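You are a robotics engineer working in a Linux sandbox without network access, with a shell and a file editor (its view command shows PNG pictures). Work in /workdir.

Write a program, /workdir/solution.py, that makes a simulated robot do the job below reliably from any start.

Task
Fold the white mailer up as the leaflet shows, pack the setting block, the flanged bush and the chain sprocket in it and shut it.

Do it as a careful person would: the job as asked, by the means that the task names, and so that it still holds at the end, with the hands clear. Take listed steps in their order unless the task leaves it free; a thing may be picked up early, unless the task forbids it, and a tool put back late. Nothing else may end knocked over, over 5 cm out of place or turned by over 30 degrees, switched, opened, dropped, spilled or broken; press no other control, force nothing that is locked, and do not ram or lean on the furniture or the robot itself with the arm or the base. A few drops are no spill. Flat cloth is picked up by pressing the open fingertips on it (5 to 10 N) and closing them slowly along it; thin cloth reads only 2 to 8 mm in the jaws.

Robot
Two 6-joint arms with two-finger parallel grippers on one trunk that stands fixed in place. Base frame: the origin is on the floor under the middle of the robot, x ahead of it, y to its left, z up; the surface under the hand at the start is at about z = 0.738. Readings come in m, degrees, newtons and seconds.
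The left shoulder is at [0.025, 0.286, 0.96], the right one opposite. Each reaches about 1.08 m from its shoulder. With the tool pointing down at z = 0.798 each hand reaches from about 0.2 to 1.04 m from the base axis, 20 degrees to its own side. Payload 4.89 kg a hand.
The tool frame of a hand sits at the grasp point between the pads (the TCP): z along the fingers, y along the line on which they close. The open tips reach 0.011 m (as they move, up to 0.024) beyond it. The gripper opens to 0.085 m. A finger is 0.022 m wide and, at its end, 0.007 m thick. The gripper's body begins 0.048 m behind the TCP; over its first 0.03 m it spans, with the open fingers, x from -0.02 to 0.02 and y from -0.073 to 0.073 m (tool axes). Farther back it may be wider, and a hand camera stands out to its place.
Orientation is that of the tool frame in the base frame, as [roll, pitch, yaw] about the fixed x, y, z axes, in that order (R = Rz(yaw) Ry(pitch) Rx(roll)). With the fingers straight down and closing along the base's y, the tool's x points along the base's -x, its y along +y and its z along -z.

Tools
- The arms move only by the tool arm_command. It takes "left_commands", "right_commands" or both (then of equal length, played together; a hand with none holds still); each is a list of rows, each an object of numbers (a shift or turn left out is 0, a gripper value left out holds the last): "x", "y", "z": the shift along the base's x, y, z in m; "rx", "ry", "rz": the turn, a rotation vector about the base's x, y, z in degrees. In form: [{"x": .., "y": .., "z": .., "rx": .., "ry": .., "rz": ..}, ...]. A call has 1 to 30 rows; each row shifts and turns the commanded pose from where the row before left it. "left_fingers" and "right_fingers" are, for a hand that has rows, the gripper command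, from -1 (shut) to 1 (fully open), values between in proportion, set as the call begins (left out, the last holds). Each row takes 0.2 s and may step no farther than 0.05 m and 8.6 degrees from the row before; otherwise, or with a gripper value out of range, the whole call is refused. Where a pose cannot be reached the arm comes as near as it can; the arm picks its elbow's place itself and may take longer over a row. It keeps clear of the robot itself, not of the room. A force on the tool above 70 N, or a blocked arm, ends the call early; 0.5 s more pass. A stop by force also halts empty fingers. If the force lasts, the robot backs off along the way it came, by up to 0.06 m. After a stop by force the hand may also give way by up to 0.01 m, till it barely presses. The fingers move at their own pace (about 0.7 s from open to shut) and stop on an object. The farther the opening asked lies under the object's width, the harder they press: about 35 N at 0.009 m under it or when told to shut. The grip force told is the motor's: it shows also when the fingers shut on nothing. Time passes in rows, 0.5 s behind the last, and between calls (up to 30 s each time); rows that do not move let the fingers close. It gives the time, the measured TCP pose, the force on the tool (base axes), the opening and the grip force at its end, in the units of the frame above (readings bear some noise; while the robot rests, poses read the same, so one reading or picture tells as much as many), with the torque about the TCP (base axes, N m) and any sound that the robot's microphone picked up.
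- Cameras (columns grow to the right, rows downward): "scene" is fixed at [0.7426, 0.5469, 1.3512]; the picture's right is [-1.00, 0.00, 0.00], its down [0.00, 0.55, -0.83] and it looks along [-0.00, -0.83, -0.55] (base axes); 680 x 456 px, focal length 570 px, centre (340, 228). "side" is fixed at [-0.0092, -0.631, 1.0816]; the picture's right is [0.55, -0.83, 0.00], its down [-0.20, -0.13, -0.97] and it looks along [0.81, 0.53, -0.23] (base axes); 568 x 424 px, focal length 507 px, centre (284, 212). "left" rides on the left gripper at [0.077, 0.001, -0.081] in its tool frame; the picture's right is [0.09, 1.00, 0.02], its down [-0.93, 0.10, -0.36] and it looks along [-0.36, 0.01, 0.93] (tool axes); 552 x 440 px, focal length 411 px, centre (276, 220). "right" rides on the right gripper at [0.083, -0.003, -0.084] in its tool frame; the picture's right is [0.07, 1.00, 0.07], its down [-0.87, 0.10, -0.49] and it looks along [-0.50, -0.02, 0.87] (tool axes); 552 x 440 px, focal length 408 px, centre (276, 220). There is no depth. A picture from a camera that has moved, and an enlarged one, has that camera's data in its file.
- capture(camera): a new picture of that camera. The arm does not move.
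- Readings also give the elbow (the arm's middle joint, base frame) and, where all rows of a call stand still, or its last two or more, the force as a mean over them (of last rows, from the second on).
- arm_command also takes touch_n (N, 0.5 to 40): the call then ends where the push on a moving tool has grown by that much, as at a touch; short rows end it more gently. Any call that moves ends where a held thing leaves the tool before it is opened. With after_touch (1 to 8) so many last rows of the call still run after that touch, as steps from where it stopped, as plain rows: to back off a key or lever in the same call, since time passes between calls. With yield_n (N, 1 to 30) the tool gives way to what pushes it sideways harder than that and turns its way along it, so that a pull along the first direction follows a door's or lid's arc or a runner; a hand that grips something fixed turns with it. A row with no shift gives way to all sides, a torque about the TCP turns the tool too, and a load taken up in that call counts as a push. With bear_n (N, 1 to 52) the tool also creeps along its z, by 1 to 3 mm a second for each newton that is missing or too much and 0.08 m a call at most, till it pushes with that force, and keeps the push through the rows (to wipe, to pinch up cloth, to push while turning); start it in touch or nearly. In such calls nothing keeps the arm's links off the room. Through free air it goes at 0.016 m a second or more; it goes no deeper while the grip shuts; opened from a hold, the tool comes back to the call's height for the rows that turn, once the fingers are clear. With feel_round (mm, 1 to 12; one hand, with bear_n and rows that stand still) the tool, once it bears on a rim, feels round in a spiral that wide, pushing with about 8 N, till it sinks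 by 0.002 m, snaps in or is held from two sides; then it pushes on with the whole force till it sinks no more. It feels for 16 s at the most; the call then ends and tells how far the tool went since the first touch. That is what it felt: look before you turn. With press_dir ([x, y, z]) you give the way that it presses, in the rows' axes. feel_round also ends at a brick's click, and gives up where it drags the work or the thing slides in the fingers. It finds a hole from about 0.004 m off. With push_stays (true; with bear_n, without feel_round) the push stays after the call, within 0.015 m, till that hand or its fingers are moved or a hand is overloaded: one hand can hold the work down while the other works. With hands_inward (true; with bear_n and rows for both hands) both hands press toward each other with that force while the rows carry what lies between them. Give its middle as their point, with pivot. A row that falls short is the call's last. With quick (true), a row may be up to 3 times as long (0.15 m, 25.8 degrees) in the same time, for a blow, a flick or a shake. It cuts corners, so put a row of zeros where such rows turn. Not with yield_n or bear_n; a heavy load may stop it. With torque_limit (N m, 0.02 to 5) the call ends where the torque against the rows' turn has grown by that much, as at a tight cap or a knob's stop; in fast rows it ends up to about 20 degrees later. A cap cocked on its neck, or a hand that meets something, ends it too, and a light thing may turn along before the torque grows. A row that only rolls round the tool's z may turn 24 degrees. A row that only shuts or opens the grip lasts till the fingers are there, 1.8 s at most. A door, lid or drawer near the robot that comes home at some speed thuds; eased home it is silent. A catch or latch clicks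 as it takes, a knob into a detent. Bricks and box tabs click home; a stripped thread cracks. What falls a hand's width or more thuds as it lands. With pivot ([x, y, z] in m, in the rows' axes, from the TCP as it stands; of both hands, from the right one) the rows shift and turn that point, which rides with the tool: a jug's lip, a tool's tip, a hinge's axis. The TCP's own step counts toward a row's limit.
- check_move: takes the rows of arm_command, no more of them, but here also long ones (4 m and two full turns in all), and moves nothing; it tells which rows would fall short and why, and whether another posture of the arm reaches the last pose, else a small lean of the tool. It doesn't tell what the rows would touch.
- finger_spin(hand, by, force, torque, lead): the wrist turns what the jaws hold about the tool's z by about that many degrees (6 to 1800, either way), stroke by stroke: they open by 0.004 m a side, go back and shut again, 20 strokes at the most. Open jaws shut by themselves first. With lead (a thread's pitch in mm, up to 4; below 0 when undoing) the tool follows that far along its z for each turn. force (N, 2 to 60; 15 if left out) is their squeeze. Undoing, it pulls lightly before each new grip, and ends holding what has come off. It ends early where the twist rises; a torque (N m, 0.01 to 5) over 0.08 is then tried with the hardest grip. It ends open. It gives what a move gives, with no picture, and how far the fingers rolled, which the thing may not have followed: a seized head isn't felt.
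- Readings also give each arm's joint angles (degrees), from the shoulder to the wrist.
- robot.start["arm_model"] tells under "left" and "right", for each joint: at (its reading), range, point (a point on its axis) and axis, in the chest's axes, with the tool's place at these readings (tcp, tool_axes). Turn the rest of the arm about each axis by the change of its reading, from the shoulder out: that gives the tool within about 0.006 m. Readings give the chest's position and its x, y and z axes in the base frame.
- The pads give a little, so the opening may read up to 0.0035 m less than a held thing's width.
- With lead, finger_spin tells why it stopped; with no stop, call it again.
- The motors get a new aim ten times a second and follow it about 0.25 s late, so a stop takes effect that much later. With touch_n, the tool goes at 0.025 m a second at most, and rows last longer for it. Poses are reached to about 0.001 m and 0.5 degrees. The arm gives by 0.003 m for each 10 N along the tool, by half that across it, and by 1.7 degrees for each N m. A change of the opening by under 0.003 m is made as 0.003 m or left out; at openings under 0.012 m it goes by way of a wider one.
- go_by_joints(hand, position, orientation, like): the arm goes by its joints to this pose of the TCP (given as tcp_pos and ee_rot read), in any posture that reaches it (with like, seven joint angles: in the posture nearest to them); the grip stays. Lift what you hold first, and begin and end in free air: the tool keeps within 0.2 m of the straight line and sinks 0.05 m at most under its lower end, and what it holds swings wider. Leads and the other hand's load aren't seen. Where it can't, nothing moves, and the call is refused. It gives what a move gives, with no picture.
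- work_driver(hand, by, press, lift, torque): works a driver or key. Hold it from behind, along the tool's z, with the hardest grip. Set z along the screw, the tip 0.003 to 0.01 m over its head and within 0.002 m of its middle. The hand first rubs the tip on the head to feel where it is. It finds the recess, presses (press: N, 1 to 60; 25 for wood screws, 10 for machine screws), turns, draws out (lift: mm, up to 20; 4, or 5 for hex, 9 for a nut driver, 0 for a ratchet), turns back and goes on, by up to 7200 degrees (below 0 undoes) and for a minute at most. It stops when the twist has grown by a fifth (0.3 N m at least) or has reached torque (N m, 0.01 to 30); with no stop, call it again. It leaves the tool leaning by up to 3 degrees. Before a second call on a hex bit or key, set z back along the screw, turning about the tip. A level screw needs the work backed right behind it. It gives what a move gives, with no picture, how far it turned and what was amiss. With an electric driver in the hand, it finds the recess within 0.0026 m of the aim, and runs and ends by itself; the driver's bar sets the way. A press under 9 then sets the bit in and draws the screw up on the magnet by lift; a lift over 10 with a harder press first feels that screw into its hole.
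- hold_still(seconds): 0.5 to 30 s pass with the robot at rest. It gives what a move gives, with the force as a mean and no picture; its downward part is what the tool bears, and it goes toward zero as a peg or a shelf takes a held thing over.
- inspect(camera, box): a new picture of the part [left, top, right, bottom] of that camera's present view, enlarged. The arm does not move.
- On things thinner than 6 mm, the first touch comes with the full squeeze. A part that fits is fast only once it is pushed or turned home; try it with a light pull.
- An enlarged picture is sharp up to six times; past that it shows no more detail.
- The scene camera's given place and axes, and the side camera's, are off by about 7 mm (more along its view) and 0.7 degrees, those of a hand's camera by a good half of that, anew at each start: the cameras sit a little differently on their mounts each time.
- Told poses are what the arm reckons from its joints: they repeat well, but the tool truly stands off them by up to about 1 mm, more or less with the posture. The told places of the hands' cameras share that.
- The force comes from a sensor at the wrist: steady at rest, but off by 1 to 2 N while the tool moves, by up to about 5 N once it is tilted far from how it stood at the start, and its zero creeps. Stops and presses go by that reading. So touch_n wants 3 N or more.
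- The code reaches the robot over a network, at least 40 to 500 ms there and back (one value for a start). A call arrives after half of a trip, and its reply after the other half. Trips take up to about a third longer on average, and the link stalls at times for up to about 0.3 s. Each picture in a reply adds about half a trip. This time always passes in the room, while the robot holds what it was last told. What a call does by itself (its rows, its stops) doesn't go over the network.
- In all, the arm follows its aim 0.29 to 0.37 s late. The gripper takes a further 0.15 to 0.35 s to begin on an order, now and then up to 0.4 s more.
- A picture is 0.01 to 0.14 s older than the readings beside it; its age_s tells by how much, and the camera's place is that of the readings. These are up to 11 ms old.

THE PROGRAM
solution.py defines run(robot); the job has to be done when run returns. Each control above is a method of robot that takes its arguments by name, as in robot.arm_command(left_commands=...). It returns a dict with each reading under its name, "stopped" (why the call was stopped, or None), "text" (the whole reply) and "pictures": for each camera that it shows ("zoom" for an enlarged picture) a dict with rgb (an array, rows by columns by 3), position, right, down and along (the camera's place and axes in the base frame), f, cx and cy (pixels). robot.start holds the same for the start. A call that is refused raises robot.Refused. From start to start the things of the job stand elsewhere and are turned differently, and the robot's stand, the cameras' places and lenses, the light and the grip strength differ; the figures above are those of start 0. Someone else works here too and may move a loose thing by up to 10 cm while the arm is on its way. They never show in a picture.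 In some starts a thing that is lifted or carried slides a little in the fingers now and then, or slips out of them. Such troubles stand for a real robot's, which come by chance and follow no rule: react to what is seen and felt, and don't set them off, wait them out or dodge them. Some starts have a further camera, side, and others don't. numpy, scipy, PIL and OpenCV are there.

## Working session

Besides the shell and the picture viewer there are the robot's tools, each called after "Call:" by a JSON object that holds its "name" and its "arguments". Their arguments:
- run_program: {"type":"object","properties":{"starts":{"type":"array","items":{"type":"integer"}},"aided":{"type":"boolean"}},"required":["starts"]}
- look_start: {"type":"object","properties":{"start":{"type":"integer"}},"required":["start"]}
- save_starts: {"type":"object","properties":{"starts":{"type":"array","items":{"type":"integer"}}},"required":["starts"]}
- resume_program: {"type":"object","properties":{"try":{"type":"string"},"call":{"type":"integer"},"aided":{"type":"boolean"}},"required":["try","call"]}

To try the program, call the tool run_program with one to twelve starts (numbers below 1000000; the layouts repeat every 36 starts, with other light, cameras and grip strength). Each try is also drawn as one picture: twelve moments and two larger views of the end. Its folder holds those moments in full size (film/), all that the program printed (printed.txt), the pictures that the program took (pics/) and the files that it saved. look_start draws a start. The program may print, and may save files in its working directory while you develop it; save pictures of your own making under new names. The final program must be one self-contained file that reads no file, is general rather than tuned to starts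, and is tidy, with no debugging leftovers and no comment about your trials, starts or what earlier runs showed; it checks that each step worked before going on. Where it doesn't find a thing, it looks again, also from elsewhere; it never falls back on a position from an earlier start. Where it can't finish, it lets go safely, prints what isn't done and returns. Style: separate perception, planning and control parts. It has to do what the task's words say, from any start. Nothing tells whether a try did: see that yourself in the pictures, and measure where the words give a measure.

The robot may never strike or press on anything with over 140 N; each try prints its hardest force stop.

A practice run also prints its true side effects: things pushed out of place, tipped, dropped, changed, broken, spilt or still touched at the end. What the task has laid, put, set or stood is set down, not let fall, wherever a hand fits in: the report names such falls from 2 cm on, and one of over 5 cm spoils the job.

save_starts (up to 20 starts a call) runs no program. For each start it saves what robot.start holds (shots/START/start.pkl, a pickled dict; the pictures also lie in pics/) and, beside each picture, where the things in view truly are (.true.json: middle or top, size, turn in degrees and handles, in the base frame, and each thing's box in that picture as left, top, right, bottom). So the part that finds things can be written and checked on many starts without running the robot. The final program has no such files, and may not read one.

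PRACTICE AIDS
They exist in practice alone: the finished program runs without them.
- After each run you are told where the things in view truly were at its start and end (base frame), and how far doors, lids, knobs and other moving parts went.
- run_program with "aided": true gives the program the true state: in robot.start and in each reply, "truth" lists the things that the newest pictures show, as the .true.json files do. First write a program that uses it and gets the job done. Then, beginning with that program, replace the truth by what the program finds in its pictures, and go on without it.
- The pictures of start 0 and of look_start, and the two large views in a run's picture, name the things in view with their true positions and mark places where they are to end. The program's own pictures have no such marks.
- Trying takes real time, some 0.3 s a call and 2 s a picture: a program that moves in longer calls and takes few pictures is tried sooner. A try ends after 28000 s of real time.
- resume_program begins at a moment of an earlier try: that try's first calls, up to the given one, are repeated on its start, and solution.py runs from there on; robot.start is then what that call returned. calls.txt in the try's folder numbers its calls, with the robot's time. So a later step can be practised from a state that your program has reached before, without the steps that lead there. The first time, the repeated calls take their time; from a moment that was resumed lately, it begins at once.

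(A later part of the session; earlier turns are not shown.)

Call:
{"name": "run_program", "arguments": {"starts": [4,30], "aided": true}}

```text
start 4: the program ran to its end; ended at 727 s after 330 calls; force stops 0; side effects: spares box right front ear is still touched; spares box right back ear is still touched; picture: runs/055_start4/film.png
truly, at the start (base frame, m): white mailer middle [0.869, 0.131, 0.732], turned 93.0 degrees; setting block middle [0.689, -0.247, 0.739], turned 27.0 degrees; white mailer inside top [0.865, 0.131, 0.733], turned 93.0 degrees; flanged bush middle [0.681, 0.271, 0.74], turned 168.0 degrees; chain sprocket middle [0.773, 0.338, 0.74], turned -91.0 degrees; white mailer left lid wing middle [0.721, 0.035, 0.732], turned to 0.0 degrees (shut 90.0, open 0.0); white mailer tuck flap middle [0.648, 0.121, 0.732], turned to -0.0 degrees (shut 90.0, open 0.0); white mailer right lid wing middle [0.713, 0.214, 0.732], turned to 0.0 degrees (shut 90.0, open 0.0); white mailer lid middle [0.718, 0.124, 0.732], turned to -0.0 degrees (shut 90.0, open 0.0); white mailer left back ear middle [0.798, 0.026, 0.732], turned to 0.0 degrees (shut 90.0, open 0.0); white mailer right inner wall middle [0.861, 0.294, 0.732], turned to 0.0 degrees (shut 90.0, open 0.0); white mailer right back ear middle [0.789, 0.23, 0.732], turned to 0.0 degrees (shut 90.0, open 0.0); white mailer right wall top middle [0.863, 0.267, 0.732], turned to -0.0 degrees (shut 90.0, open 0.0); white mailer right outer wall middle [0.864, 0.239, 0.732], turned to -0.0 degrees (shut 90.0, open 0.0); white mailer back wall middle [0.792, 0.127, 0.732], turned to -0.0 degrees (shut 90.0, open 0.0)
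truly, at the end (base frame, m): white mailer middle [0.636, 0.001, 0.733], turned -86.0 degrees; setting block middle [0.723, -0.354, 0.739], turned 58.0 degrees; white mailer inside top [0.64, 0.001, 0.734], turned -86.0 degrees; flanged bush middle [0.68, 0.365, 0.74], turned 168.0 degrees; chain sprocket middle [0.82, 0.392, 0.74], turned -91.0 degrees; white mailer right front ear middle [0.609, -0.081, 0.759], turned to 90.1 degrees (shut 90.0, open 0.0); white mailer right back ear middle [0.675, -0.076, 0.76], turned to 90.1 degrees (shut 90.0, open 0.0); white mailer left inner wall middle [0.629, 0.103, 0.786], turned to 68.7 degrees (shut 90.0, open 0.0); white mailer right outer wall middle [0.643, -0.107, 0.734], turned to 1.0 degrees (shut 90.0, open 0.0); white mailer right wall top middle [0.645, -0.135, 0.735], turned to 0.6 degrees (shut 90.0, open 0.0); white mailer left wall top middle [0.627, 0.121, 0.769], turned to 32.4 degrees (shut 90.0, open 0.0); white mailer left front ear middle [0.597, 0.079, 0.758], turned to 89.7 degrees (shut 90.0, open 0.0); white mailer left lid wing middle [0.699, 0.096, 0.831], turned to -0.0 degrees (shut 90.0, open 0.0); white mailer left back ear middle [0.664, 0.084, 0.759], turned to 89.0 degrees (shut 90.0, open 0.0); white mailer left outer wall middle [0.629, 0.102, 0.749], turned to 42.5 degrees (shut 90.0, open 0.0); white mailer right inner wall middle [0.647, -0.162, 0.736], turned to 0.5 degrees (shut 90.0, open 0.0)
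truly, parts that move: white mailer left lid wing turns from 90 (shut) to 0 (open) degrees: 0 at the start, -4.1 to 0.1 on the way, -0 at the end; white mailer tuck flap turns from 90 (shut) to 0 (open) degrees: -0 at the start, -0 to -0 on the way, 0 at the end; white mailer right lid wing turns from 90 (shut) to 0 (open) degrees: 0 at the start, 0 to 0.2 on the way, 0.2 at the end; white mailer lid turns from 90 (shut) to 0 (open) degrees: -0 at the start, -0 to 2.9 on the way, -0 at the end; white mailer left back ear turns from 90 (shut) to 0 (open) degrees: 0 at the start, -4.5 to 164.6 on the way, 89 at the end; white mailer right inner wall turns from 90 (shut) to 0 (open) degrees: 0 at the start, 0 to 0.6 on the way, 0.5 at the end; white mailer right back ear turns from 90 (shut) to 0 (open) degrees: 0 at the start, -1.2 to 164.4 on the way, 90.1 at the end; white mailer right wall top turns from 90 (shut) to 0 (open) degrees: -0 at the start, -0 to 0.7 on the way, 0.6 at the end
at call 330 ['roll_sides', 'roll_side']
Stopped: a side wall's tab did not click home. Not done: roll the side walls over the ears; pack the parts; fold the lid's wings and flap; shut the lid.

start 30: the program ran to its end; ended at 1090 s after 501 calls; force stops 0; side effects: none; picture: runs/055_start30/film.png
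truly, at the start (base frame, m): white mailer middle [0.727, 0.284, 0.747], turned 139.0 degrees; setting block middle [0.922, -0.091, 0.755], turned -150.0 degrees; white mailer inside top [0.725, 0.281, 0.748], turned 139.0 degrees; flanged bush middle [0.688, 0.599, 0.754], turned 91.0 degrees; chain sprocket middle [0.78, 0.602, 0.755], turned -94.0 degrees; white mailer tuck flap middle [0.583, 0.117, 0.747], turned to -0.0 degrees (shut 90.0, open 0.0); white mailer lid middle [0.629, 0.17, 0.747], turned to -0.0 degrees (shut 90.0, open 0.0); white mailer right inner wall middle [0.604, 0.39, 0.747], turned to 0.0 degrees (shut 90.0, open 0.0); white mailer left lid wing middle [0.696, 0.111, 0.747], turned to 0.0 degrees (shut 90.0, open 0.0); white mailer right wall top middle [0.625, 0.373, 0.747], turned to -0.0 degrees (shut 90.0, open 0.0); white mailer right lid wing middle [0.561, 0.228, 0.747], turned to 0.0 degrees (shut 90.0, open 0.0); white mailer right back ear middle [0.601, 0.294, 0.747], turned to 0.0 degrees (shut 90.0, open 0.0); white mailer back wall middle [0.678, 0.226, 0.747], turned to -0.0 degrees (shut 90.0, open 0.0); white mailer right outer wall middle [0.646, 0.354, 0.747], turned to -0.0 degrees (shut 90.0, open 0.0); white mailer left back ear middle [0.756, 0.161, 0.747], turned to 0.0 degrees (shut 90.0, open 0.0); white mailer right front ear middle [0.699, 0.407, 0.747], turned to -0.0 degrees (shut 90.0, open 0.0)
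truly, at the end (base frame, m): white mailer middle [0.733, 0.031, 0.746], turned -81.0 degrees; setting block middle [0.705, 0.013, 0.758], turned -80.0 degrees; white mailer inside top [0.737, 0.031, 0.748], turned -81.0 degrees; flanged bush middle [0.749, 0.002, 0.757], turned 84.0 degrees; chain sprocket middle [0.731, 0.067, 0.758], turned -94.0 degrees
truly, parts that move: white mailer tuck flap turns from 90 (shut) to 0 (open) degrees: -0 at the start, -0 to 82.9 on the way, 53.7 at the end; white mailer lid turns from 90 (shut) to 0 (open) degrees: -0 at the start, -0.2 to 75.5 on the way, 41.6 at the end; white mailer right inner wall turns from 90 (shut) to 0 (open) degrees: 0 at the start, 0 to 109.6 on the way, 91.1 at the end; white mailer left lid wing turns from 90 (shut) to 0 (open) degrees: 0 at the start, -3 to 158.6 on the way, 95 at the end; white mailer right wall top turns from 90 (shut) to 0 (open) degrees: -0 at the start, -0 to 99.5 on the way, 88 at the end; white mailer right lid wing turns from 90 (shut) to 0 (open) degrees: 0 at the start, 0 to 158.8 on the way, 95.2 at the end; white mailer right back ear turns from 90 (shut) to 0 (open) degrees: 0 at the start, -1.4 to 172 on the way, 89.4 at the end; white mailer back wall turns from 90 (shut) to 0 (open) degrees: -0 at the start, -0 to 136.5 on the way, 90.7 at the end
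at call 501 ['shut']
Stopped: the lid does not stay shut. Not done: shut the lid.
```

```bash
cd /workdir; cat > w/cl.sh <<'E'
# run from-pattern filter n
sed -n "/$2/,\$p" /workdir/runs/$1*/log.txt | grep '^   [0-9]\|^       [a-z]\|^[A-Z]' | grep -v "${3:-observe}" | sed 's/  */ /g; s/\[ /[/g' | cut -c1-${5:-190} | head -${4:-40}
E
sh w/cl.sh 055_start4 'STEP roll_sides' 'observe\|square_walls\|hold_ears' 24
```

```text
STEP roll_sides call 301
 306 694.5 lift_side l [-211. -34.5 24.7] e[-0. -0.5 0.5] F[-0.3 2.6 -0.5] w0.0
 307 697.1 lift_side touch_n l [-210.9 -34. -18.4] e[0.1 -0. -0.6] F[-0.7 3. -0.7] w0.0
 308 701.2 lift_side l [-133.1 -7.2 71.2] e[-0.4 0.3 0.1] F[-1.6 1.8 -1.3] w0.0
 309 702.8 roll_side l [-133. -7.3 71.1] e[-0.3 0.2 0.1] F[-0.7 2. -1.3] w49.6
 front=81.9 lfear=95.0 louter=65.1 ltop=6.9 linner=6.0 rfear=89.5 rbear=89.9 [0.636, 0.002, 0.735] -87.0
 311 708.2 roll_side l [-84. -7.1 23.3] e[0.4 0.3 0.9] F[1. 1.4 2.2] w50.4
 front=81.7 lfear=94.7 lbear=93.3 louter=90.2 ltop=60.0 linner=90.7 rfear=89.8 rbear=89.7 [0.634, 0.001, 0.732] -86.0
 313 710.4 roll_side l [-79.3 -6. 20. ] e[0.7 0. 1. ] F[1.9 1.5 2. ] w30.7
 front=81.7 lfear=89.6 lbear=89.1 louter=88.7 ltop=58.9 linner=100.2 rfear=87.9 rbear=88.0 [0.635, 0.003, 0.732] -86.0
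 315 713.1 roll_side l [-80.2 -5.6 19.2] e[-0.2 0.4 0.2] F[0.4 1.6 0.2] w9.1
 front=81.8 lfear=89.9 lbear=89.9 louter=90.5 ltop=59.2 linner=120.2 rfear=88.6 rbear=88.6 [0.636, 0.002, 0.732] -86.0
 317 715.4 roll_side l [-80.1 -5.6 22.1] e[-0.1 0.4 0.1] F[0.5 1.9 -1.7] w9.1
 front=81.8 lfear=89.9 lbear=89.9 louter=90.5 ltop=58.8 linner=120.5 rfear=88.7 rbear=88.7 [0.636, 0.002, 0.734] -86.0
 319 717.5 roll_side l [-79.8 -5.8 22.4] e[0.2 0.2 0.4] F[0. 1.7 -0.3] w60.5
 front=81.8 lfear=89.7 lbear=88.4 louter=86.0 ltop=45.7 linner=93.0 rfear=89.6 rbear=89.5 [0.635, 0.001, 0.733] -86.0
 321 719.1 roll_side l [-79.9 -6.2 69.7] e[0.1 -0.2 -0.3] F[-0.4 1.2 -0.9] w60.5
 lfear=89.7 lbear=86.0 louter=51.1 ltop=32.4 linner=68.8 rfear=89.8 rbear=89.6 [0.635, 0.001, 0.733] -86.0
 323 721.1 roll_side l [-79.9 -6.2 69.9] e[0.1 -0.2 -0.1] F[-0.4 1.4 -0.5] w0.0
 lfear=89.7 lbear=86.0 louter=43.9 ltop=33.1 linner=71.1 rfear=90.0 rbear=89.9 [0.636, 0.001, 0.733] -86.0
 325 722.7 roll_side l [-78.7 -6.5 59.5] e[-0.7 -0.5 0.5] F[-0. 1.4 -0.6] w0.0
 lfear=89.7 lbear=86.0 louter=39.6 ltop=36.4 linner=82.7 rfear=90.1 rbear=90.0 [0.635, 0.001, 0.733] -86.0
 327 725.5 roll_side bear_n l [-77.6 -5.9 55.6] e[0.4 0.1 -3.4] F[-0.3 -1.5 14.6] w0.0
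 lfear=89.7 lbear=89.2 louter=39.1 ltop=37.6 linner=86.2 rfear=90.0 rbear=90.0 [0.636, 0.001, 0.733] -86.0
```

```bash
cd /workdir && sh w/cl.sh 055_start30 'STEP pack' '^  ' 18; sh w/cl.sh 055_start30 'STEP fold_lid' 'observe\|rest' 70 300 | sed 's/[lr][fb]ear=[0-9.]* //g; s/[lr]\(outer\|top\|inner\)=[0-9.]* //g'
```

```text
STEP pack call 360
SEE #58 call 365 agr 0.73 [671.4 21.3 744. ] -75.0 err [-0.5 -0.1 -1.5] -0.0 front=90/90 back=89/89 lid=-0/-0
PART #59 chain sprocket True 0.92 [779. 602.5 744. ] 0 1.08 err [-1. 0.5]
PART #60 chain sprocket True 0.92 [779.5 602.5 744. ] 0 1.08 err [-0.5 0.5]
SEE #62 call 387 agr 0.75 [671.3 21.6 744. ] -75.0 err [-0.8 -0.1 -1.5] -0.0 front=90/90 back=89/89 lid=0/-0
PART #63 flanged bush True 0.77 [686.5 599. 744. ] 0 1.04 err [-1.5 0. ]
PART #64 flanged bush True 0.79 [688. 599.5 744. ] 0 1.04 err [0. 0.5]
SEE #66 call 410 agr 0.74 [670.9 20.8 744. ] -74.9 err [-0.6 -0.5 -1.5] 0.1 front=90/90 back=90/89 lid=-0/-0
PART #67 setting block True 0.58 [908.8 -166.4 744. ] 60 1.04 err [0.8 0.6]
PART #68 setting block True 0.59 [909.3 -166.4 744. ] 60 1.04 err [1.3 0.6]
STEP fold_lid_edges call 428
SEE #70 call 433 agr 0.72 [671.5 20.8 744. ] -75.0 err [-0.5 -0. -0.5] 0.0 front=90/90 back=90/89 lid=-0/-0
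STEP shut call 464
SEE #72 call 468 agr 0.74 [671.2 21.4 744. ] -75.1 err [-0.9 -0.2 -0.5] -0.1 lid=1/0 flap=52/49 lwing=95/95 rwing=96/95
NOT SEEN
SEE #76 call 486 agr 0.74 [671.2 21.4 744. ] -75.1 err [-2.1 -30. -0.5] 1.9 lid=1/28 flap=52/54 lwing=95/95 rwing=96/95
FIXED place
FIXED lid
STEP fold_lid_edges call 428
SEE #70 call 433 agr 0.72 [671.5 20.8 744. ] -75.0 err [-0.5 -0. -0.5] 0.0 front=90/90 back=90/89 lid=-0/-0
 434 932.8 pinch l [-123.2 51.7 161.6] e[0.3 0.3 -0.3] F[-1.2 2.1 -0.6] w34.0
 435 934.3 pinch l [-57.5 51.3 115.7] e[0.5 -0.2 -0.4] F[-1.9 2.4 -0.7] w34.0
 436 936.0 pinch l [-57.1 51.3 115.9] e[0.9 -0.2 -0.1] F[-1.2 3.1 -0.5] w3.2
 437 940.8 fold_wing r [165. 76.1 125.2] e[-0.5 0.1 -0.3] F[-0.5 -3. 1.6] w0.0
 back=89.9 [0.671, 0.02, 0.746] -75.0
 439 945.7 fold_wing r [52. 32.2 105.3] e[0.3 -0.3 -0.1] F[2.6 -5.5 2.2] w0.0
 rwing=158.1 [0.671, 0.021, 0.746] -75.0
 441 964.8 fold_wing
 rwing=158.8 [0.671, 0.021, 0.746] -75.0
 443 967.7 fold_wing r [153.5 28.7 105.5] e[-0.4 0.3 0. ] F[-0.2 -2.8 2.9] w0.0
 back=89.9 rwing=95.2 [0.671, 0.021, 0.746] -75.0
 445 973.6 fold_lid_edges r [15.6 37.2 176.8] e[-0.3 -0.3 -0.4] F[-1. -1.8 1.5] w0.0
 back=90.0 flap=48.8 rwing=95.2 [0.671, 0.021, 0.746] -75.0
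 447 975.1 fold_lid_edges r [43.9 37.3 217.7] e[-0.6 -0.2 -0.4] F[-0.5 -2.3 1.7] w0.0
 front=89.8 back=90.0 flap=48.8 rwing=95.2 [0.671, 0.021, 0.746] -75.0
 449 978.4 pinch r [108.2 -3.2 189.5] e[0.7 -0.3 1. ] F[-0.5 -3.6 2.5] w34.0
 450 979.9 pinch r [41.7 35.3 161.7] e[-0.3 0.6 -0.6] F[-0.1 -4. 3. ] w34.0
 451 981.7 pinch r [41.4 35.1 161.9] e[-0.6 0.4 -0.4] F[-0.5 -4. 3.6] w2.9
 452 983.3 let_go l [-58. 51.5 115.9] e[0. -0. -0.1] F[-1. 2.1 -0.6] w30.1
 453 985.0 let_go l [-131.4 51.4 168. ] e[0.1 -0.1 0.5] F[-0.9 2.7 -1. ] w30.1
 454 986.4 fold_wing l [-165.3 76.4 125.1] e[0.2 0.4 -0.4] F[-1. 2. -1.3] w0.0
 back=90.0 flap=55.0 rwing=95.2 [0.671, 0.021, 0.746] -75.0
 456 991.3 fold_wing l [-51.3 31.8 105.3] e[0.4 -0.7 -0.2] F[-3. -1.1 -0.7] w0.0
 back=89.9 flap=55.2 lwing=158.1 rwing=95.2 [0.671, 0.02, 0.746] -75.0
 458 1010.4 fold_wing
 back=89.9 flap=55.2 lwing=158.6 rwing=95.2 [0.671, 0.02, 0.746] -75.0
 460 1013.3 fold_wing l [-153.4 27.9 105.3] e[0.4 -0.4 -0.2] F[-0.7 2.3 -0.9] w0.0
 flap=54.8 lwing=95.1 rwing=95.2 [0.672, 0.021, 0.746] -75.0
 462 1015.2 let_go r [41.9 35.1 162. ] e[-0.1 0.4 -0.3] F[0.2 -3.4 2.5] w30.1
 463 1017.0 let_go r [115.1 -6.6 191.1] e[-0.5 0.8 -0.7] F[0.1 -3. 1.9] w30.1
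STEP shut call 464
SEE #72 call 468 agr 0.74 [671.2 21.4 744. ] -75.1 err [-0.9 -0.2 -0.5] -0.1 lid=1/0 flap=52/49 lwing=95/95 rwing=96/95
 469 1031.2 shut l [-0.1 41. 223.6] e[-0.1 1. -0.8] F[0.1 1. 1. ] w0.0
 back=89.9 flap=48.8 lwing=95.1 rwing=95.2 [0.672, 0.021, 0.746] -75.0
 471 1032.8 shut l [-0.4 39.1 195.2] e[-0.4 -0.9 0.5] F[-0.2 1.4 1.2] w0.0
 back=89.9 flap=48.8 lwing=95.1 rwing=95.2 [0.672, 0.021, 0.746] -75.0
 473 1039.4 shut l [-0.2 -54.3 45.1] e[-0.2 -0.8 0.3] F[0.9 0.9 -0.4] w0.0
 front=89.8 lid=28.5 flap=53.7 lwing=95.1 rwing=95.2 [0.7, 0.027, 0.746] -77.0
 475 1041.5 shut l [-0.6 -70.5 46.6] e[-0.6 -0.7 0.4] F[0.5 1.4 -0.5] w0.0
 front=89.8 lid=28.5 flap=53.7 lwing=95.1 rwing=95.2 [0.7, 0.027, 0.746] -77.0
 477 1043.3 shut l [-1.2 -86.3 105.4] e[-1.2 -1.3 0. ] F[0.6 1.3 0.1] w0.0
 front=89.8 lid=28.5 flap=53.7 lwing=95.1 rwing=95.2 [0.7, 0.027, 0.746] -77.0
NOT SEEN
SEE #76 call 486 agr 0.74 [671.2 21.4 744. ] -75.1 err [-2.1 -30. -0.5] 1.9 lid=1/28 flap=52/54 lwing=95/95 rwing=96/95
FIXED place
FIXED lid
 487 1066.9 shut l [-0.4 -36.8 130.4] e[-0.4 -0.8 0.4] F[0.1 0.7 1.9] w0.0
 front=89.8 lid=34.4 flap=64.3 lwing=95.1 rwing=95.2 [0.7, 0.027, 0.746] -77.0
 489 1068.5 shut l [-0.1 -36.2 90.3] e[-0.1 -0.2 0.3] F[0.4 0.8 2.2] w0.0
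 front=89.8 lid=55.3 flap=67.9 lwing=95.0 rwing=95.2 [0.733, 0.031, 0.746] -81.0
 491 1071.2 shut l [-0.2 -36.3 53.1] e[-0.2 -0.3 0.1] F[-0.2 -0.3 2.9] w0.0
 front=89.8 lid=71.8 flap=82.5 lwing=95.0 rwing=95.2 [0.733, 0.031, 0.746] -81.0
 493 1073.6 shut bear_n l [-0.1 -36.2 46.5] e[-0.1 -0.2 -6.5] F[-0.5 0.1 2.8] w0.0
 front=89.8 lid=75.5 flap=82.5 lwing=95.0 rwing=95.2 [0.733, 0.031, 0.746] -81.0
 495 1075.4 shut l [0.2 -36. 121.6] e[0.3 0.2 -4.9] F[-0.3 1.3 0.5] w0.0
 front=90.1 lid=41.6 flap=53.7 lwing=95.0 rwing=95.2 [0.733, 0.031, 0.746] -81.0
SEE #78 call 500 agr 0.82 [733.4 31.5 744. ] -80.4 err [-0.7 0.5 -0.5] 0.6 lid=44/42 flap=53/54 lwing=95/95 rwing=97/95
Traceback (most recent call last):
BENCH [595.3 0. 744. ] 14.6
```

```bash
cd /workdir && sh w/cl.sh 055_start4 'STEP raise_walls' '^  ' 14;  sh w/cl.sh 055_start30 'STEP turn_to' '^  ' 10; grep -E '^   (29[6-9]|30[0-5]) ' runs/055_start4/log.txt | sed 's/  */ /g' | cut -c1-120
```

```text
STEP raise_walls call 198
SEE #45 call 202 agr 0.99 [666.4 0. 730.2] 2.2 err [-0.5 0.3 -0.3] 0.2 front=-0/0 back=0/0
SEE #47 call 219 agr 0.89 [667.6 0.5 730.2] 2.2 err [-0.4 0.4 -0.3] 0.2 front=82/82 back=0/0
SEE #49 call 235 agr 0.81 [674. 0.8 730.2] 3.0 err [0.4 0.3 -0.3] -0.0 front=77/78 back=81/80
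STEP turn_to_front call 235
SEE #51 call 245 agr 0.83 [634.1 1.8 730.2] -86.7 err [-0.8 -0.2 -0.3] 0.3 front=81/82 back=78/78
STEP fold_all_ears call 245
SEE #53 call 252 agr 0.86 [634.7 1.2 730.2] -86.5 err [-0.2 0.3 -0.3] 0.5 front=81/82 back=78/78
SEE #55 call 270 agr 0.93 [634.5 1. 730.2] -86.5 err [0. -0.2 -0.3] 0.5 front=77/78 back=79/79 lfear=96/96 lbear=95/95
SEE #57 call 280 agr 0.81 [634.9 1.7 730.2] -86.6 err [-0.5 0.4 -0.3] -0.6 front=80/82 back=79/79
SEE #59 call 298 agr 0.90 [635.2 1.8 730.2] -86.2 err [-0.6 0.2 -0.3] -0.2 front=87/88 back=77/78 rfear=95/96 rbear=95/95
STEP roll_sides call 301
Traceback (most recent call last):
BENCH [621.8 0. 730.2] 3.4
STEP turn_to_front call 199
SEE #42 call 209 agr 0.71 [607.4 4. 744. ] -75.6 err [-0.9 0.6 -1.5] 0.4 front=82/82 back=78/77
STEP fold_all_ears call 209
SEE #44 call 216 agr 0.86 [607.7 3.5 744. ] -75.5 err [-0.2 0.3 -1.5] 0.5 front=81/82 back=77/77
SEE #46 call 234 agr 0.94 [607.8 3.5 744. ] -75.5 err [-0.3 -0.1 -1.5] 0.5 front=79/79 back=76/76 lfear=96/96 lbear=96/95
SEE #48 call 244 agr 0.73 [607.7 4.3 744. ] -75.8 err [-1.2 0.6 -1.5] -0.8 front=80/81 back=77/76
SEE #50 call 262 agr 0.88 [607. 3.9 744. ] -75.3 err [-1.2 -0.2 -1.5] -0.3 front=87/87 back=77/77 rfear=99/100 rbear=100/100
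STEP roll_sides call 265
SEE #52 call 282 agr 0.90 [607.6 4. 744. ] -75.7 err [-0.2 -0.3 -1.5] 0.3 front=83/83 back=78/78
SEE #54 call 293 agr 0.93 [608.6 4.2 744. ] -75.3 err [-0.4 -0.3 -1.5] -0.3 front=90/89 back=85/85
 297 673.9 observe r [150.5 -2.4 178.1] e[-0.5 -0.4 -0.4] F[-1. -0.1 -0.7] w0.0
 299 676.3 fold_all_ears l [-19.6 17.7 14.5] e[ -0.3 -1.3 -13.2] F[-0.7 1.1 -1.2] w0.0
 300 678.1 fold_all_ears l [-54.2 -43.9 123.7] e[ -0.9 -1.4 -12.9] F[-0.2 2. -1.1] w0.0
 301 681.6 rest l [-433.3 -86.2 336.6] e[ 0.4 -0.2 -0.3] F[-0.2 1. -0.6] w0.0
 302 685.9 hold_ears r [76.9 7.7 84.8] e[-0.1 0. -0. ] F[-1.3 1. -1.3] w36.0
 303 688.4 hold_ears r [80.1 7.4 21.7] e[ 0.1 -0.2 -0.1] F[-1.3 1. -1.2] w36.0
 304 689.4 hold_ears r [79.9 7.6 21.8] e[-0.1 -0. -0. ] F[-1.2 0.9 -1.2] w36.0
 305 691.0 hold_ears r [80. 7.5 21.7] e[-0. -0.1 -0.1] F[-1.1 1. -1. ] w2.9
```

```bash
cd /workdir && wc -l src/*.py && cat src/e_job.py
```

```text
  123 src/a_geometry.py
  101 src/b1_shapes.py
  286 src/b2_vision.py
  178 src/b3_things.py
   72 src/c0_arm.py
  319 src/c1_plans.py
  174 src/d_control.py
  566 src/e_job.py
  107 src/z_debug.py
 1926 total
# ======================================================================================
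# The job
# ======================================================================================

PLACE = {"x": 8, "y": 8, "yaw": 4}
AGREED = 0.6  # the share of the model's edges that must be found where it puts them


def lens_doubts(hands):
    return {(hand.camera, k): doubt for hand in hands
            for k, doubt in enumerate((4, 4, 6, 0.4, 0.4, 0.4, 0.3))}


class Job:
    """The steps of the task, each with its check."""

    def __init__(self, robot):
        self.rig = Rig(robot)
        self.hands = self.rig.hands
        self.parts = [Sprocket(), Block(), Bush()]
        self.bench = self.mailer = self.side = None

    def steps(self):
        return [("find the mailer and the parts", self.survey),
                ("bring the blank to the bench's edge", self.slide_blank),
                ("raise the front and back walls", self.raise_walls),
                ("turn the mailer to the front", self.turn_to_front),
                ("fold in the ears", self.fold_all_ears),
                ("roll the side walls over the ears", self.roll_sides),
                ("pack the parts", self.pack),
                ("fold the lid's wings and flap", self.fold_lid_edges),
                ("shut the lid", self.shut)]

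    def at(self, local):
        return self.mailer.frame @ local

    def along(self, path):
        return [self.at(local) for local in path]

    def shifted(self, frame, x, y, z):
        """The frame, moved along the mailer's axes."""
        return shift(*self.mailer.frame[:3, :3] @ (x, y, z)) @ frame

    def above(self, height):
        return self.mailer.frame[2, 3] + height

    def rest(self, *hands):
        for hand in hands:
            if np.linalg.norm(difference(hand.pose, rest_pose(hand.side))) > 10:
                hand.fly(rest_pose(hand.side), 0)

    # ---- looking ---------------------------------------------------------------------

    def pictures_from(self, places):
        """Each hand's views from places(side), a list of (eye, target)."""
        views = []
        for hand in self.hands:
            self.rest(hand.other, hand)
            views += [hand.look(viewing_pose(hand.camera, *place)) for place in places(hand.side)]
        self.rest(*self.hands)
        return views

    def survey_pictures(self):
        return self.pictures_from(lambda side: [
            ((x, -side * y, BENCH_HEIGHT + z), (target[0], -side * target[1], BENCH_HEIGHT))
            for (x, y, z), target in SURVEY])

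    def calibrate(self, views, guess, doubts):
        """Fit the flat blank and the cameras' errors together; keep them if the views agree."""
        before = [hand.camera.error for hand in self.hands]
        found = fit_mailer(views, guess, {**PLACE, "size": 1, **doubts, **lens_doubts(self.hands)},
                           (16, 10, 6, 4, 3, 2, 1.5))
        if found.agreement > 0.75:
            self.mailer = found
            return True
        for hand, error in zip(self.hands, before):
            hand.camera.error = error
        return False

    def feel_blank(self):
        """The blank as last seen, at the height where a fingertip finds it."""
        point = apply(self.mailer.frame, (0, 20, CARD))
        hand = self.rig.on(-point[1])
        hand.travel(tool(point + 12 * Z, -Z, -X), self.above(90), 0)
        hand.press(5, 14)
        error = hand.pose[2, 3] - point[2]
        hand.lift(90)
        if abs(error) > 12:
            raise Trouble("the blank is not felt where it is seen")
        return Mailer(raised(self.mailer.frame, error))

    def survey(self):
        for _ in range(3):
            views = self.survey_pictures()
            if (self.calibrate(views, Mailer(find_blank(views, BENCH_HEIGHT)), {"z": 10})
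                    and self.calibrate(views, self.feel_blank(), {})):
                break
        else:
            raise Trouble("the flat mailer is not seen")
        self.bench = Bench(views, self.mailer.frame)
        for part in self.parts:
            part.find(views, self.bench, self.parts)
        for part in self.parts:
            self.locate(part)

    def observe(self, hand, viewpoints, creases=(), cases=({},)):
        """Look at the mailer and refit it, with the named creases free.

        Each case gives angles that some creases may have now; the one that suits best is kept.
        """
        doubts = {**PLACE, **{name: 8 for name in creases}}
        guesses = [Mailer(self.mailer.frame, {**self.mailer.folds, **case}) for case in cases]
        for height in (0, 90):
            views = [hand.look(raised(viewpoint, height)) for viewpoint in viewpoints]
            for reach, yaw_reach in ((9, 4), (120, 30)):
                found = max((fit_mailer(views, search_mailer(views, guess, reach, yaw_reach), doubts)
                             for guess in guesses), key=lambda fitted: fitted.evidence)
                if found.agreement > AGREED:
                    self.mailer = found
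                    return found.folds
        raise Trouble("the mailer is not seen as it should be")

    def viewpoints(self, hand, eyes, target):
        """Poses that show a point from the eyes; all are given as if on the mailer's right."""
        target, *eyes = apply(self.mailer.frame, np.array([target, *eyes]) * (hand.side, 1, 1))
        return [viewing_pose(hand.camera, eye, target) for eye in eyes]

    def observe_blank(self):
        middle = apply(self.mailer.frame, BALANCE)
        hand = self.rig.on(-middle[1])
        self.rest(hand.other)
        self.observe(hand, [overlook(hand, middle, 420)])

    def observe_from(self, side, creases=(), cases=({},)):
        hand = self.rig.on(side)
        viewpoints = self.viewpoints(hand, [(200, -190, 250), (270, -5, 240)], (70, -10, 30))
        return self.observe(hand, viewpoints, ("front", "back", *creases), cases)

    def locate(self, part):
        """Find a part from close by; failing that from higher up, and then all over the bench."""
        for _ in range(3):
            for distance, reach in ((270, 110), (440, 250)) if part.frame is not None else ():
                hand = self.rig.on(-part.place[1])
                self.rest(hand.other)
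                hand.travel(overlook(hand, part.place, distance), self.clear_height(), 0)
                if part.find([hand.picture()], self.bench, self.parts, reach):
                    return
            part.find(self.survey_pictures(), self.bench, self.parts)
        raise Trouble(f"the {part.name} is not found")

    # ---- moving parts ----------------------------------------------------------------

    def clear_height(self):
        return self.above(240 if self.mailer.folds.get("back") else 100)

    def others(self, part):
        return [other for other in self.parts if other is not part and not other.packed]

    def approach(self, part, grasp):
        """Close in on the part, looking twice; False if it is no longer where it was."""
        hand = grasp.hand
        self.rest(hand.other)
        hand.travel(backed(grasp.at(part.place), 110), self.clear_height(), grasp.opening)
        for reach, distance in ((110, 45), (20, 25)):
            before = part.frame
            if not part.find([hand.picture()], self.bench, self.parts, reach):
                self.locate(part)
                return False
            turned = wrap(yaw_of(part.frame) - yaw_of(before), 180)
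            if np.linalg.norm(part.place - before[:3, 3]) > 8 or abs(turned) > 10:
                return False
            grasp.yaw += turned
            hand.fly(backed(grasp.at(part.place), distance))
        return True

    def take(self, part, grasp):
        hand = grasp.hand
        if not self.approach(part, grasp):
            return False
        if not hand.move(grasp.at(part.place), touch_n=8):
            if abs(hand.grip(0) - grasp.width) < 7:
                hand.loaded = True
                return True
            hand.grip(grasp.opening)
        hand.move(backed(hand.aim, 60))
        return False

    def set_down(self, grasp, place, yaw, height):
        hand, seated = grasp.hand, grasp.at(place, yaw)
        hand.move(raised(seated, 24))
        hand.settle()
        if hand.opening < grasp.width - 12:
            raise Slipped("the fingers are empty")
        hand.move(raised(seated, -3), touch_n=3, step=3.0)
        hand.loaded = False
        hand.grip(hand.opening + 7)
        hand.move(raised(seated, height))

    def lose(self, part, hand):
        hand.loaded = False
        hand.lift(40)
        self.locate(part)

    def park(self, part, box, needed, standing=None):
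        """Set a part down out of the way, where it can be taken for packing."""
        others = self.others(part)
        grasp = plan_grasp(part, part.frame, self.hands, others, self.bench, standing)
        parking = grasp and plan_parking(part, grasp, self.hands, others, self.bench, box, needed)
        if not parking:
            return False
        if self.take(part, grasp):
            frame, yaw = parking
            try:
                grasp.hand.move(raised(grasp.hand.aim, OVER_PARTS))
                grasp.hand.fly(raised(grasp.at(frame[:3, 3], yaw), OVER_PARTS))
                self.set_down(grasp, frame[:3, 3], yaw, 60)
                part.frame = frame
                self.locate(part)
            except Slipped:
                self.lose(part, grasp.hand)
        return True

    def clear_way(self, strokes):
        """Park one part that is in the way or would be hard to take later; False if none is."""
        box = station(self.bench, self.mailer.frame, PACKING_DEPTH)
        needed = keep_clear(self.bench, strokes)
        in_way = [part for part in self.parts if needed(part.place) > -part.radius - 12]
        awkward = [part for part in self.parts if part not in in_way and not plan_grasp(
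            part, part.frame, self.hands, self.others(part), self.bench, box, True, 2)]
        if any(self.park(part, box, needed) for part in in_way + awkward):
            return True
        if in_way:
            raise Trouble(f"the {in_way[0].name} cannot be moved out of the way")
        return False

    # ---- folding the tray ------------------------------------------------------------

    def stroke(self, count, frames):
        """Slide the blank through the frames under one or two fingertips."""
        if count == 1:
            spots = {self.rig.on(-apply(frames[0], BALANCE)[1]): BALANCE}
        else:
            spots = {hand: turning_spot(self.bench, frames, hand.side) for hand in self.hands}
        paths = {hand: fingertip_path(hand, frames, spot) for hand, spot in spots.items()}
        self.rest(*self.hands)
        for hand, path in paths.items():
            hand.travel(raised(path[0], 4), self.above(60), 0)
        self.rig.move({hand: [hand.aim] * 4 for hand in paths}, bear_n=10, press_dir=[0, 0, -1])
        self.rig.move({hand: [raised(p, 4) for p in path[1:]] for hand, path in paths.items()},
                      step=12.0, bear_n=10, press_dir=[0, 0, -1])
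        for hand in paths:
            hand.aim = hand.pose
        self.rig.move({hand: [raised(hand.aim, 70)] for hand in paths})

    def slide_blank(self):
        self.side = overhanging_side(self.bench)
        for _ in range(20):
            goal = walls_station(self.bench, self.mailer.frame, self.side)
            across, along, _ = apply(inverse(goal), self.mailer.frame[:3, 3])
            if abs(across) < 4 and abs(along) < 20 and abs(yaw_of(inverse(goal) @ self.mailer.frame)) < 2:
                if self.calibrate_closely():
                    return
            else:
                strokes = plan_strokes(self.bench, self.mailer.frame, goal)
                if not self.clear_way(strokes):
                    self.stroke(*strokes[0])
            self.observe_blank()
        raise Trouble("the blank does not stay at the bench's edge")

    def calibrate_closely(self):
        middle = apply(self.mailer.frame, (0, 20, CARD))
        views = self.pictures_from(lambda side: [
            (middle + self.bench.frame[:3, :3] @ (side * x, y, z), middle)
            for x, y, z in ((270, -20, 250), (30, -220, 320), (30, -40, 270), (-110, -15, 400))])
        return self.calibrate(views, self.feel_blank(), {})

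    def raise_wall(self, end, start):
        """Bend the wall well past upright and hold it there, so that it springs back to upright."""
        hand = self.rig.on(self.side * end)

        def holding(first, last):
            return self.along(wall_grip(self.side, end, angle) for angle in steps(first, last, 6))

        grip = holding(start, start)[0]
        self.rest(*self.hands)
        hand.swing(raised(backed(grip, 20), 150), True)
        hand.move(raised(backed(grip, 70), 40), backed(grip, 70), opening=34)
        hand.settle()
        hand.move(grip)
        if hand.grip(0) > 1:
            hand.move(*holding(start, WALL_OVERBEND))
            self.rig.wait(CREASE_SETS_IN)
            hand.move(*holding(WALL_OVERBEND, 88))
        hand.grip(30)
        hand.move(backed(hand.aim, 70), self.shifted(backed(hand.aim, 70), 0, end * 70, 150))
        hand.swing(rest_pose(hand.side), False)

    def raise_walls(self):
        hand = self.rig.on(-self.side)
        for _ in range(5):
            cases = [{"front": front, "back": back} for front, back in ((0, 0), (81, 0), (81, 81))]
            viewpoints = self.viewpoints(hand, [(-110, -200, 280), (-10, -230, 250)], (0, 0, 30))
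            folds = self.observe(hand, viewpoints, ("front", "back"), cases)
            low = [end for end in (-1, 1) if folds[WALLS[end]] < 70]
            if not low:
                return
            self.raise_wall(low[0], folds[WALLS[low[0]]] * (folds[WALLS[low[0]]] > 15))
        raise Trouble("a wall does not stay up")

    def turn_to_front(self):
        """Turn the mailer by its front wall, until both side panels overhang the bench's edge."""
        hand, grip = self.rig.on(-self.side), front_wall_grip(self.side)
        goal = station(self.bench, self.mailer.frame, SIDES_DEPTH)
        for _ in range(4):
            start = self.mailer.frame
            hand.travel(self.at(grip), self.above(150), 40)
            if hand.grip(0) > 1:
                hand.move(*(between(start, goal, share) @ grip for share in steps(0, 1, 0.05)))
                self.mailer.frame = goal
            hand.grip(30)
            hand.lift(130)
            self.observe_from(hand.side)
            off = inverse(goal) @ self.mailer.frame
            if abs(off[0, 3]) < 25 and np.abs(apply(off, [(-170, 0, 0), (170, 0, 0)])[:, 1]).max() < 6:
                return
        raise Trouble("the mailer does not stay square to the bench's edge")

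    def fold_ear(self, side, end):
        hand = self.rig.on(side)
        ready = ear_push(side, end, 0, 14)
        hand.fly(self.at(shift(side * 45, 0, 60) @ ready), EAR_OPENING)
        hand.fly(self.at(shift(side * 45, 0, 0) @ ready))
        hand.move(*self.along([ready] + [ear_push(side, end, a) for a in steps(0, EAR_OVERBEND, 10)]))
        hand.move(self.at(ear_pinch(side, end)), opening=8)
        self.rig.wait(3)
        hand.move(*[self.at(ear_push(side, end, EAR_OVERBEND))] * 4, opening=EAR_OPENING)
        leaving = ear_push(side, end, 100)
        hand.move(self.at(leaving), self.at(shift(side * 70, 0, 0) @ leaving))

    def fold_ears(self, side):
        names = [(EARS[end], side) for end in (-1, 1)]
        cases = [dict(zip(names, angles)) for angles in itertools.product((97, 0), repeat=2)]
        for _ in range(3):
            for end, name in zip((-1, 1), names):
                if self.mailer.folds[name] < 80:
                    self.fold_ear(side, end)
            folds = self.observe_from(side, names, cases)
            if min(folds[name] for name in names) >= 80:
                return
        raise Trouble("an ear does not stay folded in")

    def hold_base(self, hand):
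        hold = self.at(base_hold(hand.side))
        hand.fly(backed(hold, 130), 0)
        hand.fly(hold)
        hand.press(25)

    def hold_ears(self, hand):
        hand.fly(self.at(ears_grip(hand.side, 100, 77)), 36)
        hand.move(self.at(ears_grip(hand.side, 37, 77)), self.at(ears_grip(hand.side, 37)))
        hand.settle()
        if hand.grip(1.5) < 2:
            raise Trouble("the ears are not between the fingers")

    def fold_all_ears(self):
        for side in (self.side, -self.side):
            holder = self.rig.on(-side)
            self.rest(holder.other)
            self.hold_base(holder)
            self.observe_from(side)
            self.fold_ears(side)
            holder.lift(20)
            holder.move(backed(holder.aim, 130))
            self.rest(holder)

    def square_walls(self, holder):
        """Draw the held ears down, which pulls the walls in, until one of them is upright."""
        for _ in range(6):
            folds = self.mailer.folds
            drop = min((UPRIGHT - folds[wall]) / rate for wall, rate in TILT_PER_DROP.items())
            if -1.8 < drop < 1.2:
                return
            if drop > 0:
                drop = holder.sink(drop, 32)
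            else:
                holder.grip(36)
                self.hold_ears(holder)
                drop = -10
            folds.update({wall: folds[wall] + drop * rate for wall, rate in TILT_PER_DROP.items()})
            self.observe_from(-holder.side)
        raise Trouble("the walls do not come upright")

    def edge_at(self, side):
        """The y of the bench's edge where the side panel ends."""
        return -self.bench.depth_of(apply(self.mailer.frame, (side * 190, 0, 0)))

    def align(self, holder):
        """Slide the held mailer until its far side panel overhangs the bench as it should."""
        for _ in range(4):
            if abs(self.edge_at(-holder.side) + SIDES_DEPTH) < 6:
                return
            goal = station(self.bench, self.mailer.frame, SIDES_DEPTH)
            holder.move(goal @ inverse(self.mailer.frame) @ holder.aim, step=5.0)
            self.mailer.frame = goal
            self.observe_from(-holder.side)
        raise Trouble("the mailer does not stay square to the bench's edge")

    def lift_side(self, hand):
        for margin in (22, 27):
            path = self.along(side_lift(hand.side, self.edge_at(hand.side) - margin))
            hand.fly(path[0], 0)
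            if not hand.move(path[1], touch_n=8, step=5.0):
                return hand.move(*path[2:], step=15.0)
        raise Trouble("the fingers do not get past the bench's edge")

    def roll_side(self, side):
        """Lift the side panel, roll it over the ears and press its tab home."""
        hand = self.rig.on(side)
        self.align(hand.other)
        self.lift_side(hand)
        hand.grip(ROLL_OPENING)
        hand.move(*self.along(side_roll(side)))
        self.rig.sounds = ""
        for opening, z in ((30, 19), (0, 19), (0, 22)):
            hand.move(*[self.at(side_wall_grip(side, z))] * 5, opening=opening)
        hand.grip(60)
        hand.move(self.at(side_wall_grip(side, 70)))
        hand.grip(0)
        hand.fly(self.at(side_wall_grip(side, 59, 78)))
        hand.press(15, 8)
        hand.lift(25)
        if "click" not in self.rig.sounds:
            raise Trouble("a side wall's tab did not click home")
        self.mailer.folds.update({("outer", side): 90, ("top", side): 94, ("inner", side): 85,
                                  ("front ear", side): 90, ("back ear", side): 90})

    def roll_sides(self):
        first, second = self.rig.on(-self.side), self.rig.on(self.side)
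        self.hold_ears(first)
        self.square_walls(first)
        self.roll_side(second.side)
        second.fly(self.at(side_wall_grip(second.side, 75)), 30)
        second.fly(self.at(side_wall_grip(second.side, 24)))
        second.grip(0)
        second.press(10)
        first.grip(25)
        first.lift(15)
        first.move(backed(first.aim, 60))
        self.observe_from(first.side)
        self.roll_side(first.side)
        first.move(self.shifted(first.aim, first.side * 150, 0, 100))
        second.press(2)
        second.move(self.shifted(second.aim, 0, PACKING_DEPTH - SIDES_DEPTH, 0), step=12.0)
        self.mailer.frame = self.shifted(self.mailer.frame, 0, PACKING_DEPTH - SIDES_DEPTH, 0)
        second.grip(30)
        second.lift(80)
        self.rest(second)

    # ---- packing and shutting --------------------------------------------------------

    def pack_part(self, part, grasp):
        hand, (x, y, _) = grasp.hand, SEATS[type(part)]
        yaw, depth = yaw_of(self.mailer.frame), apply(inverse(self.mailer.frame), part.place)[1]

        def over(x, y, z):
            return grasp.at(apply(self.mailer.frame, (x, y, z)), yaw)

        hand.move(raised(hand.aim, OVER_PARTS))
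        if abs(apply(inverse(self.mailer.frame), part.place)[0]) < ROUND_WINGS and depth > 0:
            hand.fly(over(hand.side * ROUND_WINGS, depth, OVER_PARTS))
        hand.fly(over(hand.side * ROUND_WINGS, y - grasp.lean, OVER_PARTS))
        hand.move(over(hand.side * 150, y - grasp.lean, OVER_WALLS), over(x, y - grasp.lean, OVER_WALLS),
                  over(x, y, OVER_WALLS - 10))
        self.set_down(grasp, apply(self.mailer.frame, (x, y, CARD)), yaw, OVER_WALLS)
        hand.move(over(x, y - grasp.lean - 10, 110))
        part.frame, part.packed = self.at(shift(x, y, 0)), True

    def pack(self):
        for kind in SEATS:
            part = next(part for part in self.parts if isinstance(part, kind))
            for _ in range(8):
                side = 1 if apply(inverse(self.mailer.frame), part.place)[0] > 0 else -1
                self.rest(self.rig.on(-side))
                self.observe_from(side, ["lid"])
                box = self.mailer.frame
                grasp = plan_grasp(part, part.frame, self.hands, self.others(part), self.bench, box, True, -3)
                if grasp is None:
                    self.park(part, box, keep_clear(self.bench, []), box)
                elif self.take(part, grasp):
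                    try:
                        self.pack_part(part, grasp)
                        break
                    except Slipped:
                        self.lose(part, grasp.hand)
            else:
                raise Trouble(f"the {part.name} could not be packed")

    def fold_wing(self, side):
        hand, ready = self.rig.on(side), wing_push(side, 0, 15)
        hand.fly(self.at(shift(side * 60, 0, 20) @ ready), 0)
        hand.move(*self.along([ready] + [wing_push(side, a) for a in steps(0, WING_OVERBEND, 11)]))
        self.rig.wait(CREASE_SETS_IN)
        hand.move(*self.along([wing_push(side, a) for a in steps(WING_OVERBEND, 80, 16)]
                              + [shift(side * 70, 0, 0) @ wing_push(side, 80)]))

    def pinch(self, hand, grip):
        hand.fly(backed(self.at(grip), 80), 34)
        hand.fly(self.at(grip))
        if hand.grip(0) < 1:
            raise Trouble("the lid is not between the fingers")

    def let_go(self, hand):
        hand.grip(30)
        hand.move(backed(hand.aim, 90))

    def fold_lid_edges(self):
        """One hand steadies the lid while the other overbends a wing or bends the flap."""
        left, right = self.hands
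        self.rest(right)
        self.observe_from(left.side, ["lid"])
        self.pinch(left, lid_grip(left.side))
        self.fold_wing(right.side)
        ready = flap_push(right.side, 0, 15)
        right.move(*self.along([shift(110, 0, 0) @ ready, ready] + [
            flap_push(right.side, a) for a in [*steps(0, FLAP_BEND, 10), 100, 80, 60, 50]]))
        right.move(backed(right.aim, 50))
        self.pinch(right, flap_grip(right.side))
        self.let_go(left)
        self.fold_wing(left.side)
        self.let_go(right)
        self.rest(right)
        self.mailer.folds.update({("wing", -1): 93, ("wing", 1): 93, "flap": 52})

    def observe_lid(self, hand, cases=({},)):
        viewpoints = self.viewpoints(hand, [(250, -150, 270), (30, -250, 300)], (0, 0, 70))
        return self.observe(hand, viewpoints, ("lid", "flap", ("wing", -1), ("wing", 1)), cases)

    def shut(self):
        hand = self.rig.left
        folds = self.observe_lid(hand)
        path = self.along(tuck_path(folds["lid"], folds["flap"]))
        hand.travel(path[0], self.above(225), 0)
        hand.move(*path[1:])
        hand.move(self.at(from_front(-62, 54, 45)), step=4.0)
        hand.move(self.at(from_front(-75, 110, 25)))
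        folds = self.observe_lid(hand, [dict(lid=70, flap=102), dict(lid=40, flap=55)])
        hand.travel(self.at(from_front(-25, 90, 0)), self.above(130))
        hand.move(self.at(from_front(-25, 53, 0)), step=5.0)
        hand.press(8)
        hand.lift(80)
        folds = self.observe_lid(hand, [dict(lid=90, flap=88), dict(lid=50, flap=50)])
        self.rest(hand)
        if folds["lid"] < 85:
            raise Trouble("the lid does not stay shut")


def run(robot):
    job = Job(robot)
    todo = job.steps()
    try:
        while todo:
            todo[0][1]()
            todo.pop(0)
        print("The mailer is folded, packed and shut.")
    except Trouble as trouble:
        print(f"Stopped: {trouble}. Not done: {'; '.join(name for name, _ in todo)}.")
```

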